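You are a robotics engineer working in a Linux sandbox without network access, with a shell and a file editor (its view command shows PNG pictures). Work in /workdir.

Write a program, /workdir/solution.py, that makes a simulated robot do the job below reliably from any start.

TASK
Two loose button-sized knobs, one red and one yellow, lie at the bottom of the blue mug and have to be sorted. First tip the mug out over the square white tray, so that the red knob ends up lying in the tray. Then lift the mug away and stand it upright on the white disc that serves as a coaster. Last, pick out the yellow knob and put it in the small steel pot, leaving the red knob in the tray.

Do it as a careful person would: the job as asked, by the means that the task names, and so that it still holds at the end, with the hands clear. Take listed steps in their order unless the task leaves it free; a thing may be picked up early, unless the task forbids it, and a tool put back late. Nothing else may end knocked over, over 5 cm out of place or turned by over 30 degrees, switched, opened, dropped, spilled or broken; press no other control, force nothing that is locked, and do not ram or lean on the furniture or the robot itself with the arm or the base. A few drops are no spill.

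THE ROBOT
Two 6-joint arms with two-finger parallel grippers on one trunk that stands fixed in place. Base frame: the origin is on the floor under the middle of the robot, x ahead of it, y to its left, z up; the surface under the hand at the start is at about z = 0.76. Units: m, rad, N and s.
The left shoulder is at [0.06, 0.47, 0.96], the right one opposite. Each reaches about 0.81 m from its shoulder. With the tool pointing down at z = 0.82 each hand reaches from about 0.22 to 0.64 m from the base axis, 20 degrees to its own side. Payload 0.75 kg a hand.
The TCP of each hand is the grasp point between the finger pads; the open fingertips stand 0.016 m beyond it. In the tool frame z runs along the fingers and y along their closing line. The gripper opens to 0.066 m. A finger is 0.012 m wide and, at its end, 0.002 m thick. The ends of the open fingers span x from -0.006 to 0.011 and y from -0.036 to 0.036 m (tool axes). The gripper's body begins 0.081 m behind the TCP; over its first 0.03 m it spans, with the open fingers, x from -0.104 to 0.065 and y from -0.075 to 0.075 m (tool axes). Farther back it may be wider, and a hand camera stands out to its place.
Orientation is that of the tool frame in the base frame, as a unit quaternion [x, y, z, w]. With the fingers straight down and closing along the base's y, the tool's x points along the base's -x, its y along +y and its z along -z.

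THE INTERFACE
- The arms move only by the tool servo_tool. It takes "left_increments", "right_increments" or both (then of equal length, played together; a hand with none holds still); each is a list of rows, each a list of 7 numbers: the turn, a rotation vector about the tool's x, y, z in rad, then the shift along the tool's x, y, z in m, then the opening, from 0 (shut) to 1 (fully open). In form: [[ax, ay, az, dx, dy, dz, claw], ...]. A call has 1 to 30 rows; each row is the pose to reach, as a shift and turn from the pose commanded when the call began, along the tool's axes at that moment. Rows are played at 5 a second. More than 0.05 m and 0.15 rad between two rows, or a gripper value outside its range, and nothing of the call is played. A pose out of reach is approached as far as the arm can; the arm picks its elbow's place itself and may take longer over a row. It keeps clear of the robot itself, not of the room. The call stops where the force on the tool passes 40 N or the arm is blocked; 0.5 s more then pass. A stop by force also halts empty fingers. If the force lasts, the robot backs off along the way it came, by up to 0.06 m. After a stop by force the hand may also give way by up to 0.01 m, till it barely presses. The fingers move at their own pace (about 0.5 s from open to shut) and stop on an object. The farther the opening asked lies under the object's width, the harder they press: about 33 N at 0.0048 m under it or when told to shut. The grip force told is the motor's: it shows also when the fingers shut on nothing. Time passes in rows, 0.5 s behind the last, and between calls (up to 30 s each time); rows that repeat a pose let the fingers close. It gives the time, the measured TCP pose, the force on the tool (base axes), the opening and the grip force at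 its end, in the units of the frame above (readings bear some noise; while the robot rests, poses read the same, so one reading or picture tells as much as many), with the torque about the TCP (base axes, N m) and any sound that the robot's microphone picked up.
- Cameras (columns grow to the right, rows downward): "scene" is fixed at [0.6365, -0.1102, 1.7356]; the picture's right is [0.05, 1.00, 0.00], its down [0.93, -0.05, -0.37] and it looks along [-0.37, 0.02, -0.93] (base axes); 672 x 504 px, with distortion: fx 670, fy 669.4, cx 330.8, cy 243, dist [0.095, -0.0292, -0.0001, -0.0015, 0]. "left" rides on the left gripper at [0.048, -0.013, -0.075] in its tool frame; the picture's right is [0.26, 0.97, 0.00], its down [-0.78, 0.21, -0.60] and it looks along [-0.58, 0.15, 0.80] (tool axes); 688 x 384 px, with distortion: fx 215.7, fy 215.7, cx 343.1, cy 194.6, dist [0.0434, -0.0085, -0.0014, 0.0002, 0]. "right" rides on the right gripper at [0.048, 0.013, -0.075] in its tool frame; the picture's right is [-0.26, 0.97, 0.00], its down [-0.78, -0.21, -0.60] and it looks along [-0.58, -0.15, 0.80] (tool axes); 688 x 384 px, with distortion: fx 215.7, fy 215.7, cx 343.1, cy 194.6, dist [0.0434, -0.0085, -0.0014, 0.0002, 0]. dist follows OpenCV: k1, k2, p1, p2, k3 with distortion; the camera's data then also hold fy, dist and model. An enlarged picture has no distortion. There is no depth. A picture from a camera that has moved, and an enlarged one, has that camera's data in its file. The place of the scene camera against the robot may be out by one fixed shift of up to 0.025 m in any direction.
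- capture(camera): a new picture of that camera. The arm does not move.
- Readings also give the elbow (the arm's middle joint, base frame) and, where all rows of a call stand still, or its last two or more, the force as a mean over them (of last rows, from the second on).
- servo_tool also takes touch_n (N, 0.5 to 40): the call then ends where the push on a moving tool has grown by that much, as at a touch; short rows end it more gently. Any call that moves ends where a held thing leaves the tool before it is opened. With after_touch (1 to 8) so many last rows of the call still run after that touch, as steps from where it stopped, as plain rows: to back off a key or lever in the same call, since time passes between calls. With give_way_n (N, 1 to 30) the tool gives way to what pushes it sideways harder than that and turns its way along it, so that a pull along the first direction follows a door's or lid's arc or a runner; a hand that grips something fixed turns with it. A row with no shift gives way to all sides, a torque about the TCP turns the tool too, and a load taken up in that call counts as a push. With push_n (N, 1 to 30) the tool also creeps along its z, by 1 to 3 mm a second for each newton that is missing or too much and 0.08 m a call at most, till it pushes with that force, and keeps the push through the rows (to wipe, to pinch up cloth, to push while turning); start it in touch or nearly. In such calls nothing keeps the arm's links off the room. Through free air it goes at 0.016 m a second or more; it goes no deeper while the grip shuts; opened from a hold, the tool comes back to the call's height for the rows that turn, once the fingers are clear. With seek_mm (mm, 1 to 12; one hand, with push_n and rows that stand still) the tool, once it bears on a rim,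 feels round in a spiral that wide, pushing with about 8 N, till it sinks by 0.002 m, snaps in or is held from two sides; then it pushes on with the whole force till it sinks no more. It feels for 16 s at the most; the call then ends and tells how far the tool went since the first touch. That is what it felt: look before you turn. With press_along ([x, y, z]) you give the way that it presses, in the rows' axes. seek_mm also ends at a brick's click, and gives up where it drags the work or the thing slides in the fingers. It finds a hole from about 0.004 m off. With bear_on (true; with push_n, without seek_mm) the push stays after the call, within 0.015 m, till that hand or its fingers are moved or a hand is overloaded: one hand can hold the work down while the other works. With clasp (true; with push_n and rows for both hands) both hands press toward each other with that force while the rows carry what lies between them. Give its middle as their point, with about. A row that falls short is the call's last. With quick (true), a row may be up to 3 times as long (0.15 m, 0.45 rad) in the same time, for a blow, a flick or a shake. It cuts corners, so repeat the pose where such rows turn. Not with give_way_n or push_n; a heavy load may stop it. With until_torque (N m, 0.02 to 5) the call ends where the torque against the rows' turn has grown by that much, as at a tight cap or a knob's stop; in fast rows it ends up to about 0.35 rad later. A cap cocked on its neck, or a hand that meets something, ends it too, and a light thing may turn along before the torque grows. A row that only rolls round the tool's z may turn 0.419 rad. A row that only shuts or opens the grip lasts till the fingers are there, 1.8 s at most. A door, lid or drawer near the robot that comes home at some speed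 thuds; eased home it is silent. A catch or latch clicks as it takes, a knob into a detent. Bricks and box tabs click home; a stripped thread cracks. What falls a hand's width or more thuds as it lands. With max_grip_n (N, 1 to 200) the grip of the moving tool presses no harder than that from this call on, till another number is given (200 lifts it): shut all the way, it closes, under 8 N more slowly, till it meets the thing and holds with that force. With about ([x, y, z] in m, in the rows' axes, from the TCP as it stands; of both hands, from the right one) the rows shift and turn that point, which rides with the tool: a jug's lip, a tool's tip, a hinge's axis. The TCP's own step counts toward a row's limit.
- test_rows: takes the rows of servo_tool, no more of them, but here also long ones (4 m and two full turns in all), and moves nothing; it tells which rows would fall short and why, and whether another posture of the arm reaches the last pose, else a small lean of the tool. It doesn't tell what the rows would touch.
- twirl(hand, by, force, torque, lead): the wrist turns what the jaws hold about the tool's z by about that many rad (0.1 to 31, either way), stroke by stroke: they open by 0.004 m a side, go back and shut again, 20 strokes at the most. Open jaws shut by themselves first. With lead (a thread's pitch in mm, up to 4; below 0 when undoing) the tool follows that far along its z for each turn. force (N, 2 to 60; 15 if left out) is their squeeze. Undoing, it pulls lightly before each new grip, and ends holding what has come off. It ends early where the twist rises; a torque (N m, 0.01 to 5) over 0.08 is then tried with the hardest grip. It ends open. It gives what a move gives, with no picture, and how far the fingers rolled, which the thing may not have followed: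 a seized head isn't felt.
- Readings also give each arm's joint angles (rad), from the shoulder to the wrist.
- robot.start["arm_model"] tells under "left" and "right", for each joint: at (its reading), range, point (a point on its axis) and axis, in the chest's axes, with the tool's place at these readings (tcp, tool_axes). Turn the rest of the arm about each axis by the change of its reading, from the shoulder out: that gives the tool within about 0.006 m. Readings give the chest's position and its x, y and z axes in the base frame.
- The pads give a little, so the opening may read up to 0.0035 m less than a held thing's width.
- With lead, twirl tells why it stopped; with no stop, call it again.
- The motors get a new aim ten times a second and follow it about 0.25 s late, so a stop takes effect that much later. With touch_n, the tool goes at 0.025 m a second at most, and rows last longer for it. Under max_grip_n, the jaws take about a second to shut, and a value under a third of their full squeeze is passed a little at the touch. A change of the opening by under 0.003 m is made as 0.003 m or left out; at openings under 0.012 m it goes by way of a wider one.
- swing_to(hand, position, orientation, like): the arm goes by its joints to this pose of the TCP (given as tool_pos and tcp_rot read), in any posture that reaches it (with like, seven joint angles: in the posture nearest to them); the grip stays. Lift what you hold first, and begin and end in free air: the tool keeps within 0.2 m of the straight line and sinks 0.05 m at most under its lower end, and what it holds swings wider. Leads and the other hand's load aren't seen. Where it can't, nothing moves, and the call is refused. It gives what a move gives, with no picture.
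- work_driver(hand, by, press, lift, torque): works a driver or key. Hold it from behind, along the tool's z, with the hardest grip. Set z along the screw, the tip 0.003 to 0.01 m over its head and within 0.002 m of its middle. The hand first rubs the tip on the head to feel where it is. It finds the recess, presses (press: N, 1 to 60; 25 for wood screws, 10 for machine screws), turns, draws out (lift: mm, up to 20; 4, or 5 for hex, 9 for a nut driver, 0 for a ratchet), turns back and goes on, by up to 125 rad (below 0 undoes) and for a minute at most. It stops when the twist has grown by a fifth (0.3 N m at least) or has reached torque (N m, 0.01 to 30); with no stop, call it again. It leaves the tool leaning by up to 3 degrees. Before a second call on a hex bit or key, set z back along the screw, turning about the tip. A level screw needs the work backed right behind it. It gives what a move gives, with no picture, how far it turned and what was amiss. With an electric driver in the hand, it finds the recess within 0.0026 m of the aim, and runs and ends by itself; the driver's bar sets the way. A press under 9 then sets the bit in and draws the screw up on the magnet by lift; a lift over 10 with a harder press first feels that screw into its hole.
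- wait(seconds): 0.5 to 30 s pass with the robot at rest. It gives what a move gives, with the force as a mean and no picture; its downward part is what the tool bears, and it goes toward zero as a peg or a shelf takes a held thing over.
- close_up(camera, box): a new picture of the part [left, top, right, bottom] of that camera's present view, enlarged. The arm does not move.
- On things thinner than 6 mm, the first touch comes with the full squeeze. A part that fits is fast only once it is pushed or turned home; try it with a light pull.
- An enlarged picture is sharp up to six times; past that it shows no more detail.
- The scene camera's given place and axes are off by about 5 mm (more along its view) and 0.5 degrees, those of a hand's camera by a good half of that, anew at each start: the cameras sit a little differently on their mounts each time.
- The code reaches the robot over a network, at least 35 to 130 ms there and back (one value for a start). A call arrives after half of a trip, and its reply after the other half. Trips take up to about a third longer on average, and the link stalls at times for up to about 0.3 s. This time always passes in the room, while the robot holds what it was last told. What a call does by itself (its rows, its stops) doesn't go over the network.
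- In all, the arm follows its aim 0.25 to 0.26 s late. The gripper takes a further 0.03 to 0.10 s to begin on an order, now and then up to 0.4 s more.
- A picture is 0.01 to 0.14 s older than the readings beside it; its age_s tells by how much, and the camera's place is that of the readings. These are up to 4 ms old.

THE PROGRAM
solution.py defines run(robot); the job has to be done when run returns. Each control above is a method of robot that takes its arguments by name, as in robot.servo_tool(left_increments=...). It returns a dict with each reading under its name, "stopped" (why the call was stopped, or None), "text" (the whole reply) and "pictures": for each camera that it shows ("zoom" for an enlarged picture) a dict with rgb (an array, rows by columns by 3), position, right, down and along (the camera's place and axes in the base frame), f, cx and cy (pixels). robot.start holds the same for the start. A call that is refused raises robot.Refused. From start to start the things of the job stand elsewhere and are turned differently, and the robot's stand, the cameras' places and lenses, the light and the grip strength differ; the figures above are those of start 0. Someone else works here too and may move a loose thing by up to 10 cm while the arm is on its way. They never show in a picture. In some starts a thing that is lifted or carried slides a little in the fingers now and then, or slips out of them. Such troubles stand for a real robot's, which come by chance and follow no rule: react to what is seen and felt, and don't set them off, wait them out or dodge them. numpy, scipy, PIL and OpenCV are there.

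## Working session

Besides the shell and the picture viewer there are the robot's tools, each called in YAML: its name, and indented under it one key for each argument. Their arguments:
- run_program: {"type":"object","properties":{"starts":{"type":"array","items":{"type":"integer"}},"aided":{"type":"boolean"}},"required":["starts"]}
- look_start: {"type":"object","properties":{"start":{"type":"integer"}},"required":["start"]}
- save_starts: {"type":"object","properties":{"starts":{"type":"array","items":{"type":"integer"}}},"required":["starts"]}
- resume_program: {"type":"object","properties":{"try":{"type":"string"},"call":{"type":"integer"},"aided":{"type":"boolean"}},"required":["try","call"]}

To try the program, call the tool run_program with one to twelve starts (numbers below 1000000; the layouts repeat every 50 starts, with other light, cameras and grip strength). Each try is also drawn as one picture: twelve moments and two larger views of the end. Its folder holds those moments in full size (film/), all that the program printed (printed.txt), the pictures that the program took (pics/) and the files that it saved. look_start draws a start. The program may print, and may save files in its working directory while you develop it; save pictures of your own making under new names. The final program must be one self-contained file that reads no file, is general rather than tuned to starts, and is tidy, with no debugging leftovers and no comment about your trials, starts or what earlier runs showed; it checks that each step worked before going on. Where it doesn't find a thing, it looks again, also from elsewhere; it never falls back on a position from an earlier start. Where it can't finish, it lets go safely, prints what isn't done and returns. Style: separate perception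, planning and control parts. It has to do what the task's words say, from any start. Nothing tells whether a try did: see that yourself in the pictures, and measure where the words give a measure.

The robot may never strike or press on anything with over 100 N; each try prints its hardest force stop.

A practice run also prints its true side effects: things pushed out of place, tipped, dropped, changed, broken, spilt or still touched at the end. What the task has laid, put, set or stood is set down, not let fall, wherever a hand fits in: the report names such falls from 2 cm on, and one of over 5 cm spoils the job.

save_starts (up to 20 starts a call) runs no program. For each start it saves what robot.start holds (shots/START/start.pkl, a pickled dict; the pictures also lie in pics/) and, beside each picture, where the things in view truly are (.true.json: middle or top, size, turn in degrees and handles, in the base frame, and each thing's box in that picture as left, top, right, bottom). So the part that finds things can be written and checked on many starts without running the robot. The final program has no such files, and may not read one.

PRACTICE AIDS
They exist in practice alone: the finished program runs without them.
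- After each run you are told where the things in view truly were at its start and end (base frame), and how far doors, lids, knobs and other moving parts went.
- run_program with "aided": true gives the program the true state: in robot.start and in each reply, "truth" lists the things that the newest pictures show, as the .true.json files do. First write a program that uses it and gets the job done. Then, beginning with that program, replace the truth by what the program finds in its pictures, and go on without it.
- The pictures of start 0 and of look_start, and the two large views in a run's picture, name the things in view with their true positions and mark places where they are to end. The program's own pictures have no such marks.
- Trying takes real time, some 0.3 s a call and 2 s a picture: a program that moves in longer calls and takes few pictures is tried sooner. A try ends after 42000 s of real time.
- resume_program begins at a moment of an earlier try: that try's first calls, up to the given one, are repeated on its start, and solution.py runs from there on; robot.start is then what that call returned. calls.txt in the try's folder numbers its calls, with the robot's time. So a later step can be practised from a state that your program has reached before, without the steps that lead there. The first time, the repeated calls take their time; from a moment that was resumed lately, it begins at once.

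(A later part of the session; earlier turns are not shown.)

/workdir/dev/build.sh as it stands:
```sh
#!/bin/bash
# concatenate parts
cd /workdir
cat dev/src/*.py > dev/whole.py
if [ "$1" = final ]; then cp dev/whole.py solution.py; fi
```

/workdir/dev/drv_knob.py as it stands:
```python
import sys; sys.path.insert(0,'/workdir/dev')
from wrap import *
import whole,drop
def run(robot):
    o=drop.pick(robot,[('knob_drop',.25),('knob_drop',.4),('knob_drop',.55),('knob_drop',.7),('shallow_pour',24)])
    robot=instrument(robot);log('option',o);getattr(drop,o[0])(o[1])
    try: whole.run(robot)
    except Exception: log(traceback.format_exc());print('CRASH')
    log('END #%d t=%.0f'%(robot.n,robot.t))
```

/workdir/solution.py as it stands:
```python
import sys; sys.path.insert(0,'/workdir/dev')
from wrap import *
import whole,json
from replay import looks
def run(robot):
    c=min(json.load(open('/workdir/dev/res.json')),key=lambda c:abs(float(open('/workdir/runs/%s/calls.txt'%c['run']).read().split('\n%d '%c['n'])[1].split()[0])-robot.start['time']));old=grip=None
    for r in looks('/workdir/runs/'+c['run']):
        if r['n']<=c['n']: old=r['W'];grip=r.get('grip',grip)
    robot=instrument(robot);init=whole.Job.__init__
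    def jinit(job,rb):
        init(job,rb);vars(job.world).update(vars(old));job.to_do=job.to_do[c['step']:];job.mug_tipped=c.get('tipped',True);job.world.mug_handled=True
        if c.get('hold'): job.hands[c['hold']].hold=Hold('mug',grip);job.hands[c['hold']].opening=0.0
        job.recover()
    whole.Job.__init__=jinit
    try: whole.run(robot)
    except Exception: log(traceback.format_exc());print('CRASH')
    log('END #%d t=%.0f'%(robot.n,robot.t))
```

```bash
cd /workdir && cat dev/src/d_control.py
```

```text
# ======================================================================================
# Control: the hands and the cameras
# ======================================================================================

# What a hand holds, and the tool's pose in that thing's frame.
Hold = namedtuple("Hold", "name grip")


def reading_of(reply, side):
    tool = pose(Rotation.from_quat(reply[side + "_tcp_rot"]).as_matrix(), reply[side + "_tool_pos"])
    return Reading(side, np.delete(reply[side + "_joint angles"], 2), tool, reply[side + "_width"])


class Hand:
    """One arm. Its methods take true poses and make up for the sag and friction of the soft joints."""

    def __init__(self, robot, world, side):
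        self.robot, self.world, self.side = robot, world, side
        self.reading = reading_of(robot.start, side)
        self.aim = self.reading.tool
        self.opening = 1.0
        # The way each joint last moved, and what it has lagged beyond the expected drag.
        self.sense, self.trim = np.zeros(6), np.zeros(6)
        self.hold = None

    @property
    def tool(self):
        return self.world.true_tool(self.side, self.reading.joints)

    @property
    def load(self):
        """The points of what it holds, in the tool's frame."""
        return self.hold and apply(inverse(self.hold.grip), MUG_POINTS if self.hold.name == "mug" else KNOB_POINTS)

    @property
    def points(self):
        return hand_points(max(self.reading.width, self.opening * FULL_OPENING), self.load)

    @property
    def slipped(self):
        return self.hold is not None and self.reading.width < (0.002 if self.hold.name == "mug" else 0.009)

    def bodies(self):
        """The arm's parts, each as points round a convex body."""
        elbow, wrist, _ = arm_chain(self.side, self.reading.joints)
        ball = lattice(np.full(3, -0.04), np.full(3, 0.04), 0.08)
        parts = [finger_points(self.reading.width), *HAND_PARTS]
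        return ([apply(self.tool, part + 0.008 * unit(part - part.mean(axis=0))) for part in parts]
                + [np.vstack([a + ball, b + ball]) for a, b in ((SHOULDER[self.side], elbow), (elbow, wrist))])

    def command_for(self, joints):
        """What the arm has to be told so that it comes to rest at these readings."""
        _, wrist, tool = arm_chain(self.side, joints)
        laden = self.hold is not None and self.hold.name == "mug"
        lever = np.hypot(*((wrist + tool[:3, 3]) / 2 - SHOULDER[self.side])[:2]) * (1 + 0.2 * laden)
        sag = np.array([0, -0.053 * lever, -0.0066 * (1 + laden), 0, 0, 0])
        friction = np.array([0.001, 0.04 * lever, 0.008, 0.002, 0.003, 0.002])
        return tool_at(self.side, joints + sag + friction * self.sense + self.trim)

    def play(self, aims):
        """Send poses, as the arm reads them, to the robot. Tells whether it went all the way."""
        stops = 0
        while aims:
            batch, aims = aims[:30], aims[30:]
            steps = [inverse(self.aim) @ aim for aim in batch]
            rows = [[*turn_vector(step[:3, :3]).tolist(), *step[:3, 3].tolist(), self.opening] for step in steps]
            reply = self.robot.servo_tool(**{self.side + "_increments": rows})
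            halted = reply["stopped"] or "out of reach" in reply["text"]
            self.reading = reading_of(reply, self.side)
            self.aim = self.reading.tool if halted else batch[-1]
            if self.slipped:
                self.trim = np.zeros(6)
                raise Setback("the %s slipped from the fingers" % self.hold.name)
            if halted:
                stops += 1
                if stops > 2 or "force" not in (reply["stopped"] or ""):
                    self.trim = np.zeros(6)
                    return False
                # In a stretched arm the joints' friction alone can read as the force limit.
                reached = np.argmin([distance_between(self.aim, aim) for aim in batch])
                aims = between(self.aim, batch[reached], 0.045, 0.145) + batch[reached + 1:] + aims
        return True

    def follow(self, path, step=0.03, angle=0.14):
        """Move along straight lines through true poses, by at most `step` and `angle` a row."""
        joints = turning_point = self.reading.joints
        aims, last = [self.aim], self.tool
        for goal in path:
            for tool in between(last, goal, step, angle):
                joints = self.world.joints_for(self.side, tool, joints)
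                if joints is None:
                    return False
                moves = np.abs(joints - turning_point) > 0.003
                self.sense = np.where(moves, np.sign(joints - turning_point), self.sense)
                turning_point = np.where(moves, joints, turning_point)
                aims += between(aims[-1], self.command_for(joints), 0.045, 0.145)
            last = goal
        return self.play(aims[1:] + aims[-1:])

    def settle(self, goal, within, tries=5):
        """Correct what lag is left till the tool is at the goal. For free air only."""
        untried = self.trim
        for _ in range(tries):
            error = twist_between(self.tool, goal)
            if np.linalg.norm(error[3:]) < within and np.linalg.norm(error[:3]) < 0.03:
                return True
            joints = self.world.joints_for(self.side, goal, self.reading.joints)
            if joints is None:
                return False
            self.trim = (self.trim + 0.6 * (joints - self.reading.joints)).clip(-0.06, 0.06)
            if not self.follow([goal]):
                return False
        if np.linalg.norm((self.tool - goal)[:3, 3]) < within + 0.004:
            return True
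        # Something is in the way, so this was no lag.
        self.trim = untried
        return False

    def move(self, path, within=None, **pace):
        """Follow a path that has to be there and to be gone in full; `within` is how near to come to its end."""
        if not (path and self.follow(path, **pace) and (within is None or self.settle(path[-1], within))):
            raise Setback("the %s arm can't get there" % self.side)

    def relax(self):
        """Stop pressing on whatever the hand has met."""
        self.sense = np.zeros(6)
        aim = self.command_for(self.reading.joints)
        self.play(between(self.aim, aim, 0.045, 0.145))

    def grip(self, width):
        """Open or shut the fingers to a width; returns the width they come to."""
        self.opening = float(np.clip(width / FULL_OPENING, 0, 1))
        self.play([self.aim] * 3)
        return self.reading.width


class Cameras:
    """Takes pictures, blanks out the arms in them, and passes what they show to the world."""

    def __init__(self, robot, world, hands):
        self.robot, self.world, self.hands = robot, world, hands

    def view(self, name, box=None):
        if box is None:
            picture = self.robot.capture(camera=name)["pictures"][name]
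        else:
            picture = self.robot.close_up(camera=name, box=box)["pictures"]["zoom"]
        return View(picture, self.hands[name].reading if name in self.hands else None)

    def without_arms(self, view):
        camera = self.world.camera(view)
        for hand in self.hands.values():
            for body in ([] if view.reading is hand.reading else hand.bodies()) + ([apply(hand.tool, hand.load)] if hand.hold else []):
                view.hide(body, camera)
        return view

    def look(self, name, *wanted):
        """Update the world from a new picture; returns the names of what it showed."""
        return self.world.observe(self.without_arms(self.view(name)), wanted)

    def zoom(self, name, points):
        """Update the world from a new picture, and enlarge what it shows round these points; None if it doesn't."""
        view = self.without_arms(self.view(name))
        self.world.observe(view)
        reach = np.vstack([points + 0.018 * corner for corner in (X + Z, Y + Z, -X, -Y)])
        pixels = view.project(reach, self.world.camera(view))
        low, high = np.maximum(pixels.min(axis=0), 0), np.minimum(pixels.max(axis=0), view.size - 1)
        return self.view(name, np.r_[low, high].astype(int).tolist()) if (high - low).min() > 20 else None

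    def knobs_in(self, name, area):
        """The knobs that a camera sees in the area that `area()` gives."""
        view = self.zoom(name, area().spots) if len(area().spots) else None
        return find_knobs(self.without_arms(view), self.world.camera(view), area()) if view else []
```

```bash
cd /workdir && cat dev/src/c_plan.py
```

```text
# ======================================================================================
# Planning: the room as obstacles, ways through it, grips and places
# ======================================================================================

# Joint ranges, a little inside the true ones and away from a straight elbow or wrist.
LOWEST = np.array([-2.9, -1.7, 0.42, -2.9, 0.3, -2.9])
HIGHEST = np.array([2.9, 1.15, 2.95, 2.9, 2.1, 2.9])
# The devices behind the things, and the robot's own platform.
DEVICE_TOP, PLATFORM_FRONT, PLATFORM_TOP = 0.838, 0.19, 0.835
RIM_DEPTH, RIM_OPENING, SLANT_STEP = 0.02, 0.034, 0.16
# Where the mug's wall can be pinched: the azimuth from its handle, and which finger is outside.
RIM_PLACES = list(itertools.product(np.radians(np.arange(60, 301, 15)), (1, -1)))

Obstacle = namedtuple("Obstacle", "top distance")
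Pinch = namedtuple("Pinch", "axes offset opening")


def lattice(low, high, spacing=0.015):
    """Points on the surface of a box."""
    axes = [np.linspace(a, b, int(np.ceil((b - a) / spacing)) + 1) for a, b in zip(low, high)]
    points = np.array(list(itertools.product(*axes)))
    return points[(np.isclose(points, low) | np.isclose(points, high)).any(axis=1)]


# Finger rail, hand camera, the bracket opposite it, and the housing, in the tool's frame.
HAND_PARTS = [lattice((-0.037, -0.075, -0.118), (0.031, 0.075, -0.098)), lattice((0.034, -0.027, -0.105), (0.063, 0.027, -0.078)),
              lattice((-0.12, -0.023, -0.15), (-0.04, 0.023, -0.103)), lattice((-0.035, -0.032, -0.17), (0.03, 0.032, -0.12))]


def finger_points(width):
    levels = np.linspace(FINGER[0][0], FINGER[-1][0], 16)
    table = np.array(FINGER[::-1]).T
    sections = [(z, np.interp(z, table[0], table[1]), np.interp(z, table[0], table[2])) for z in levels]
    return np.vstack([finger_corners(width, sign, sections) for sign in (1, -1)])


def hand_points(width, load=None):
    """The hand, and the points of what it holds, in the tool's frame."""
    return np.vstack([finger_points(width), *HAND_PARTS] + ([] if load is None else [load]))


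def round_obstacle(centre, radius, top):
    return Obstacle(top, lambda p: np.hypot(*(p[:, :2] - centre[:2]).T) - radius)


class Room:
    """The obstacles as they stand now: shapes on the table, each up to its top."""

    def __init__(self, world, without=()):
        self.world = world
        tray = inverse(world.thing("tray"))
        wall = (TRAY_HALF + TRAY_INNER) / 2

        def from_tray_middle(points):
            return np.abs(apply(tray, points)[:, :2]).max(axis=1)

        self.floors = [Obstacle(TABLE, lambda p: -np.ones(len(p))), Obstacle(TABLE + TRAY_FLOOR, lambda p: from_tray_middle(p) - wall)]
        self.obstacles = [Obstacle(TABLE + TRAY_HEIGHT, lambda p: np.abs(from_tray_middle(p) - wall) - (TRAY_HALF - wall)),
                          Obstacle(DEVICE_TOP, lambda p: world.free_span[1] - p[:, 0]),
                          Obstacle(PLATFORM_TOP, lambda p: p[:, 0] - PLATFORM_FRONT)]
        if "pot" not in without:
            self.obstacles.append(round_obstacle(world.place("pot"), POT_RADIUS + 0.001, TABLE + POT_HEIGHT))
        if "mug" in world.known and "mug" not in without:
            mug = world.thing("mug")
            middle, body = apply(mug, MUG_HEIGHT / 2 * Z), apply(mug, MUG_BODY)
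            self.obstacles += [round_obstacle(middle, np.hypot(*(body - middle)[:, :2].T).max(), body[:, 2].max()),
                               round_obstacle(middle + 0.055 * mug[:3, 0], 0.021, apply(mug, HANDLE)[:, 2].max() + 0.007)]
        self.obstacles += [round_obstacle(knob.centre, KNOB_RADIUS + 0.001, knob.centre[2] + KNOB_RADIUS)
                           for knob in world.knobs if knob not in without]

    @staticmethod
    def spheres(side, tool, points):
        """Centres and radii that cover the hand's points, the wrist and the forearm."""
        options = postures(side, tool)
        wrist = tool[:3, 3] - HAND_LENGTH * tool[:3, 2]
        elbow = arm_chain(side, options[0])[0] if options else wrist
        arm = wrist + np.linspace(0, 0.6, 7)[:, None] * (elbow - wrist)
        return np.vstack([apply(tool, points), arm]), np.r_[np.zeros(len(points)), np.full(len(arm), 0.04)]

    def gap(self, centres, radii=0.0):
        """The least distance of spheres from the obstacles; the floors don't count."""
        gaps = []
        for top, distance in self.obstacles:
            beside, above = distance(centres), centres[:, 2] - top
            gaps.append((np.hypot(beside.clip(0), above.clip(0)) + np.maximum(beside, above).clip(None, 0) - radii).min())
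        return min(gaps)

    def clearance(self, side, tool, points):
        return self.gap(*self.spheres(side, tool, points))

    def lowest(self, side, tool, points, margin):
        """The lowest height of the tool at which everything stays `margin` away from obstacles and floors."""
        centres, radii = self.spheres(side, tool, points)
        rise = -np.inf
        for top, distance in self.floors + self.obstacles:
            square = (radii + margin) ** 2 - distance(centres).clip(0) ** 2
            rise = np.max((top + np.sqrt(square.clip(0)) - centres[:, 2])[square > 0], initial=rise)
        return tool[2, 3] + rise

    def raised(self, side, path, points, margin, slope=0.012):
        """The path, lifted where it comes too near anything, with ramps before and behind."""
        heights = np.array([max(tool[2, 3], self.lowest(side, tool, points, margin)) for tool in path])
        rises = heights - [tool[2, 3] for tool in path]
        index = np.arange(len(path))
        rises = (rises - slope * (np.abs(index[:, None] - index) - 1).clip(0)).max(axis=1)
        return [shifted(tool, rise * Z) for tool, rise in zip(path, rises)]


def within_limits(joints):
    return joints is not None and bool(((joints > LOWEST) & (joints < HIGHEST)).all())


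def posture(world, side, tool):
    """The joint readings for a true pose of the tool, with the wrist bent the usual way; None if out of reach."""
    options = postures(side, tool)
    joints = world.joints_for(side, tool, options[0]) if options else None
    return joints if within_limits(joints) else None


def strain(joints):
    """A measure that rises from 0 as the joints come near their limits."""
    return np.square((1 - np.minimum(joints - LOWEST, HIGHEST - joints) / 0.5).clip(0)).sum()


def track(world, side, path):
    """The postures along a path; None if it leaves the arm's reach or a joint would have to jump."""
    result = []
    for tool in path:
        result.append(posture(world, side, tool))
        if result[-1] is None or np.abs(result[-1] - result[-2:][0]).max() > 0.7:
            return None
    return result


def transit(room, side, start, goal, points, margin):
    """A way between two poses, led by the joints and lifted over what stands between; None if there is none."""
    world = room.world
    ends = [world.joints_for(side, tool, options[0]) for tool in (start, goal) for options in [postures(side, tool)] if options]
    if len(ends) < 2 or ends[0] is None or ends[1] is None:
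        return None
    count = int(max(2, np.abs(ends[1] - ends[0]).max() / 0.13, np.linalg.norm((goal - start)[:3, 3]) / 0.02))
    path = []
    for share in np.linspace(0, 1, count + 1):
        tool = world.true_tool(side, ends[0] + share * (ends[1] - ends[0]))
        tool[2, 3] = start[2, 3] + share * (goal - start)[2, 3]
        path.append(tool)
    path = room.raised(side, path, points, margin) + [goal]
    reached = all(world.joints_for(side, tool, ends[0]) is not None for tool in path)
    return path if reached and track(world, side, path[3:]) else None


def backed(tool, distance):
    return shifted(tool, -distance * tool[:3, 2])


def vantages(world, side, target, distance):
    """Poses from which the hand's camera has a clear view of a point, the steepest first."""
    outward = bearing(target - SHOULDER[side])
    for lean, swerve in sorted(itertools.product((-0.15, 0.1, 0.35, 0.6), (0, 0.6, -0.6)), key=lambda o: o[0] + 0.3 * abs(o[1])):
        axes = pointing(outward + swerve, lean)
        tool = pose(axes, target - axes @ (CAMERA_IN_TOOL + distance * unit(np.array([-0.2, 0, 1]))))
        joints = posture(world, side, tool)
        if joints is not None and joints[2] > LOWEST[2] + 0.15:
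            yield tool


def rim_grip(azimuth, sign, slant=0.0):
    """A pinch of the mug's wall, as the tool's pose in the mug's frame. With a slant the fingers come from outside."""
    outward, half = heading(azimuth), (RIM_DEPTH + FINGER[0][0]) / 2
    axes = turn(slant * np.cross(Z, outward)) @ np.c_[np.cross(sign * outward, -Z), sign * outward, -Z]
    middle = (MUG_RADIUS - 0.0025) * outward + (MUG_HEIGHT - half) * Z
    return pose(axes, middle + (half * np.cos(slant) - FINGER[0][0]) * axes[:, 2])


def rim_grip_cost(room, side, mug, grip, above=0.07):
    """How awkward it is to take or leave the mug so; infinite if it can't be done."""
    tool = mug @ grip
    joints = [posture(room.world, side, backed(tool, distance)) for distance in (0, above)]
    gap = room.clearance(side, tool, hand_points(RIM_OPENING)) if joints[0] is not None and joints[1] is not None else 0
    return strain(joints[1]) + 3 * max(0, 1 - gap / 0.025) ** 2 if gap > 0.004 else np.inf


def ranked(options):
    """From pairs of cost and choice, the possible choices, the cheapest first."""
    return [choice for cost, choice in sorted(options, key=lambda option: option[0]) if np.isfinite(cost)]


def plan_rim_grips(room, side):
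    """Ways to take the standing mug, the best first."""
    mug = room.world.thing("mug")
    grips = [rim_grip(*place) for place in RIM_PLACES]
    return ranked((rim_grip_cost(room, side, mug, grip) + 0.3 * grip[0, 3] / MUG_RADIUS, grip) for grip in grips)


def rim_span(slant):
    """How much wider the fingers have to stand to take the mug's wall at a slant."""
    return (RIM_DEPTH + FINGER[0][0]) * np.sin(slant)


def raising_steps(mug, place, slant):
    """The tool's poses and openings that rock the fallen mug on its foot, from a slanted pinch into line with the fingers."""
    foot = apply(mug, ring(MUG_RADIUS, 0, 24)[0])
    pivot, hinge = pose(None, foot[foot[:, 2].argmin()]), mug[:3, :3] @ np.cross(Z, heading(place[0]))
    return [(pivot @ pose(turn((slant - rest) * hinge)) @ inverse(pivot) @ mug @ rim_grip(*place, rest), 2 * MUG_WALL + rim_span(rest))
            for rest in np.arange(slant, -0.01, -SLANT_STEP)]


def plan_raisings(room):
    """Ways to take the fallen mug by the upper part of its rim, the best first: the side, the place and the slant."""
    mug, options = room.world.thing("mug"), []
    for side, place, slant in itertools.product(SHOULDER, RIM_PLACES, np.arange(7) * SLANT_STEP):
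        uppermost = heading(place[0]) @ unit(mug[2, :3] * [1, 1, 0])
        if uppermost > 0.6:
            path, points = [tool for tool, _ in raising_steps(mug, place, slant)], hand_points(RIM_OPENING + rim_span(slant))
            approach = backed(path[0], 0.075)
            joints = track(room.world, side, [approach, *path, shifted(path[-1], 0.03 * Z)])
            if joints and all(room.lowest(side, tool, points, 0.008) < tool[2, 3] for tool in (approach, path[0])):
                options.append(((slant / 0.5) ** 2 + 6 * (1 - uppermost) + max(map(strain, joints)), (side, place, slant)))
    return ranked(options)


def plan_swivels(room):
    """Ways to turn the fallen mug's mouth toward an arm, with open fingers pressed astride it: the side and the path."""
    mug, options = room.world.thing("mug"), []
    middle = apply(mug, MUG_HEIGHT / 2 * Z)
    tips = middle + np.sqrt(MUG_RADIUS ** 2 - (FULL_OPENING / 2) ** 2) * Z
    inward = (room.world.place("tray") - middle) * [1, 1, 0]
    inward *= min(1.0, 0.03 / np.linalg.norm(inward))
    for side, angle, about_face, lean in itertools.product(SHOULDER, (1.2, -1.2), (0, np.pi), (0, 0.3, -0.3, 0.6, -0.6)):
        path = [backed(pose(pointing(bearing(mug[:3, 2]) + about_face + share * angle, lean), tips + share * inward), FINGER[0][0])
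                for share in np.linspace(0, 1, 7)]
        joints = track(room.world, side, [backed(path[0], 0.05)] + path)
        if joints and min(room.clearance(side, tool, hand_points(FULL_OPENING)) for tool in path) > 0.005:
            facing = max(unit(shoulder - middle) @ turn(Z * angle) @ mug[:3, 2] for shoulder in SHOULDER.values())
            options.append((lean ** 2 + max(map(strain, joints)) - 3 * facing, (side, path)))
    return ranked(options)


def plan_handover(room):
    """Free spots, in the tray or beside it, where the right hand can leave the mug and the left can take it, the best first."""
    world, options = room.world, []
    foot = ring(MUG_RADIUS, 0, 20)[0]
    for x, y in itertools.product(np.arange(0.28, 0.46, 0.01), np.arange(-0.12, 0.14, 0.01)):
        spot = np.array([x, y, world.level([x, y])])
        gap = min(room.gap(spot + foot), np.hypot(*(spot - world.place("disc"))[:2]) - DISC_RADIUS - MUG_RADIUS)
        if gap > 0.012 and (spot[2] > TABLE or x > world.free_span[0] + MUG_RADIUS):
            reach = np.array([np.hypot(*(spot - shoulder)[:2]) for shoulder in SHOULDER.values()])
            options.append((np.square((reach - [0.5, 0.52]).clip(0) / 0.05).sum() + np.square(max(0, 0.045 - gap) / 0.015), spot))
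    return ranked(options)[:60:4]


def plan_set_down(room, side, start, grip, spot, margin):
    """A low way to stand the held mug on a spot: the path to above it, and the mug's pose there."""
    points, options = hand_points(MUG_WALL, apply(inverse(grip), MUG_POINTS)), []
    for yaw in np.arange(24) * np.pi / 12:
        mug = upright(spot, yaw)
        gap = room.gap(apply(mug, MUG_POINTS))
        cost = rim_grip_cost(room, side, mug, grip, 0.05) + 3 * max(0, 1 - gap / 0.025) ** 2 if gap > 0.004 else np.inf
        options.append((cost + 0.15 * np.linalg.norm(twist_between(start, mug @ grip)[:3]), (cost, mug)))
    ways = []
    for cost, mug in ranked(options)[:10]:
        path = transit(room, side, start, backed(mug @ grip, 0.03), points, margin)
        if path:
            ways.append((cost + 0.01 * len(path) + 20 * max(step[2, 3] - path[-1][2, 3] for step in path), (path, mug)))
    return ranked(ways)[0] if ways else None


def tipped(grip, direction, tilt, lip):
    """The tool's pose with the mug's pinched side uppermost, its foot toward `direction` and its lip at a point."""
    azimuth = bearing(grip[:3, 3])
    axes = turn(Z * direction) @ turn(-Y * tilt) @ turn(-Z * azimuth)
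    return pose(axes, lip - axes @ (MUG_HEIGHT * Z - MUG_RADIUS * heading(azimuth))) @ grip


def plan_tipping(room, side, start, grip):
    """A way to tip the held mug out low over the tray, in three parts: into line, up to level, and beyond."""
    world, points = room.world, hand_points(MUG_WALL, apply(inverse(grip), MUG_POINTS))
    tray, margin = world.thing("tray"), 0.011
    level, pouring, steepest = np.radians([96, 106, 120])

    def low(direction, tilt, lip, margin):
        tool = tipped(grip, direction, tilt, lip)
        for _ in range(2):
            tool[2, 3] = room.lowest(side, tool, points, margin)
        return tool

    options = []
    for u, v, direction in itertools.product(*[np.linspace(-0.06, 0.06, 7)] * 2, np.radians(np.arange(-180, 180, 10))):
        lip = apply(tray, np.array([u, v, 0.05]))
        if np.cos(direction - bearing(lip - SHOULDER[side])) < 0:
            continue
        tool = tipped(grip, direction, pouring, lip)
        joints = posture(world, side, tool)
        if joints is not None:
            height = low(direction, pouring, lip, margin)[2, 3] - tool[2, 3]
            # The knobs shoot on beyond the lip; they should come down in the middle of the tray.
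            miss = np.hypot(*(lip - 0.045 * heading(direction) - tray[:3, 3])[:2])
            options.append((height / 0.01 + (miss / 0.035) ** 2 + strain(joints), (direction, lip)))
    for direction, lip in ranked(options)[:60]:
        beyond = [low(direction, tilt, lip, margin) for tilt in np.arange(level, steepest, 0.035)]
        wrists = [backed(tool, HAND_LENGTH)[:3, 3] for tool in (start, beyond[0])]
        tilting = []
        for share in np.linspace(0, 1, 25):
            tool = tipped(grip, direction, share * level, lip)
            tool[:2, 3] = (wrists[0] + share * (wrists[1] - wrists[0]) + HAND_LENGTH * tool[:3, 2])[:2]
            tool[2, 3] = room.lowest(side, tool, points, 0.028 - 0.012 * share ** 4)
            tilting.append(tool)
        tilting = room.raised(side, tilting, points, 0.016)
        if track(world, side, tilting + beyond):
            lining_up = transit(room, side, start, tilting[0], points, 0.02)
            if lining_up:
                return lining_up, tilting, beyond
    return None


def knob_pinch(knob, axes, offset):
    """The tool's pose with its fingertips just off the floor on both sides of a knob, `offset` along its x."""
    middle = knob.centre + offset * axes[:, 0]
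    tip, half, _ = FINGER[0]
    beyond = (middle[2] - knob.points[:, 2].min() - 0.003 - half * abs(axes[2, 0])) / -axes[2, 2]
    return pose(axes, middle + (beyond - tip) * axes[:, 2])


def tool_axes(world, side, point):
    """The tool's axes with which a hand can come straight down to a point, or leaning, and their cost."""
    for azimuth, lean in itertools.product(np.arange(24) * np.pi / 12, (0, 0.22, -0.22, 0.45, -0.45, 0.65)):
        tool = pose(pointing(azimuth, lean), point)
        joints = [posture(world, side, backed(tool, distance)) for distance in (0.005, 0.07)]
        if joints[0] is not None and joints[1] is not None:
            yield tool[:3, :3], 0.7 * strain(joints[0]) + (lean / 0.5) ** 2 + 0.05 * abs(joints[0][5])


def plan_knob_pinches(room, side, knob):
    """Ways to pinch a knob, as the tool's axes, its offset and the opening, the best first."""
    options = []
    for axes, cost in tool_axes(room.world, side, knob.centre):
        # A knob on its side is best taken by its flanks or by its ends.
        cost += 4 * (knob.place[:3, 2] @ axes[:, 1] * knob.place[:3, 2] @ np.cross(axes[:, 1], Z)) ** 2
        width = 2 * np.abs((knob.points - knob.centre) @ axes[:, 1]).max()
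        for offset, play in itertools.product((0, 0.003, -0.003), (0.007, 0.004)):
            opening = width + 2 * play
            tool, points = knob_pinch(knob, axes, offset), np.vstack([hand_points(opening), finger_points(width)])
            gap = min(room.clearance(side, backed(tool, distance), points) for distance in (0, 0.02))
            if gap > 0.001:
                options.append((cost + 0.3 * (offset != 0) + 4 * max(0, 1 - min(gap, play) / 0.007) ** 2, Pinch(axes, offset, opening)))
    return ranked(options)


def plan_drags(room, side, knob):
    """Ways to pull a knob into the open with shut fingertips on its top: the tool's first and last pose."""
    top = np.r_[knob.centre[:2], knob.points[:, 2].max()]
    low = np.r_[knob.centre[:2], knob.points[:, 2].min()]
    pulls = [0.03 * heading(angle) for angle in np.arange(16) * np.pi / 8]
    pull = max(pulls, key=lambda pull: sum(room.gap((low + share * pull)[None]) for share in (0.2, 0.5, 1)))
    options = []
    for axes, cost in tool_axes(room.world, side, top):
        tool = pose(axes, top - FINGER[0][0] * axes[:, 2] + FINGER[0][1] * abs(axes[2, 0]) * Z)
        gap = min(room.clearance(side, shifted(tool, share * pull), hand_points(0)) for share in (0, 1))
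        if gap > 0.001 and posture(room.world, side, shifted(tool, pull)) is not None:
            options.append((3 * cost + 3 * max(0, 1 - gap / 0.007) ** 2, (tool, shifted(tool, pull))))
    return ranked(options)


def plan_clear_spots(room):
    """Spots on the tray's floor that are clear all round and that both hands reach, the best first."""
    options = []
    for spot in room.world.inside("tray").spots[::17]:
        reach = max(np.hypot(*(spot - shoulder)[:2]) for shoulder in SHOULDER.values())
        options.append((reach / 0.05 + (max(0, 0.06 - room.gap(spot[None])) / 0.012) ** 2, spot))
    return ranked(options)


def plan_lowering(room, side, start, point, points, hover):
    """A way to bring the tool to `hover` over a point, fingers down: the path, and the tool's pose at the point."""
    options = [(cost + 0.1 * np.linalg.norm(turn_vector(axes @ start[:3, :3].T)) + 30 * (1 + axes[2, 2]), pose(axes, point))
               for axes, cost in tool_axes(room.world, side, point)]
    for tool in ranked(options)[:12]:
        path = transit(room, side, start, shifted(tool, hover * Z), points, 0.015)
        if path:
            return path, tool
    return None


def plan_showing(room, side, start, points, eye):
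    """A way to turn the fingertips toward an eye, low over the tray."""
    options = []
    for azimuth, lean, roll in itertools.product(np.arange(12) * np.pi / 6, (1.3, 1.5, 1.7), np.arange(4) * np.pi / 2):
        tool = pose(pointing(azimuth, lean) @ turn(Z * roll), room.world.place("tray") + 0.1 * Z)
        tool[2, 3] = room.lowest(side, tool, points, 0.025)
        facing, joints = tool[:3, 2] @ unit(eye - tool[:3, 3]), posture(room.world, side, tool)
        if facing > 0.3 and joints is not None:
            options.append((strain(joints) + 10 * tool[2, 3] - 3 * facing, tool))
    paths = (transit(room, side, start, tool, points, 0.02) for tool in ranked(options))
    return next((path for path in paths if path), None)
```

View /workdir/runs/031_start54/pics/142_zoom.png

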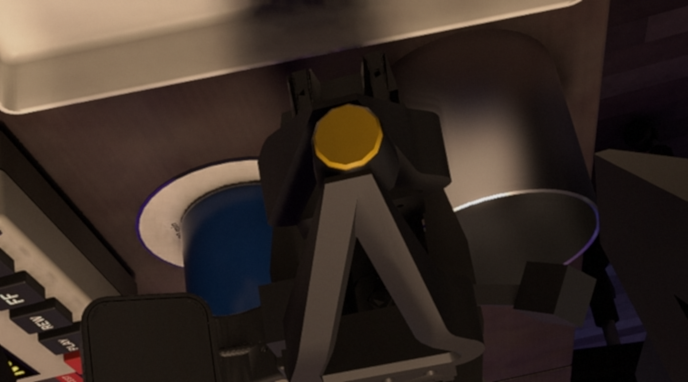

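```bash
cd /workdir && dev/build.sh && cp dev/drv_knob.py solution.py
```

```text
(no output)
```

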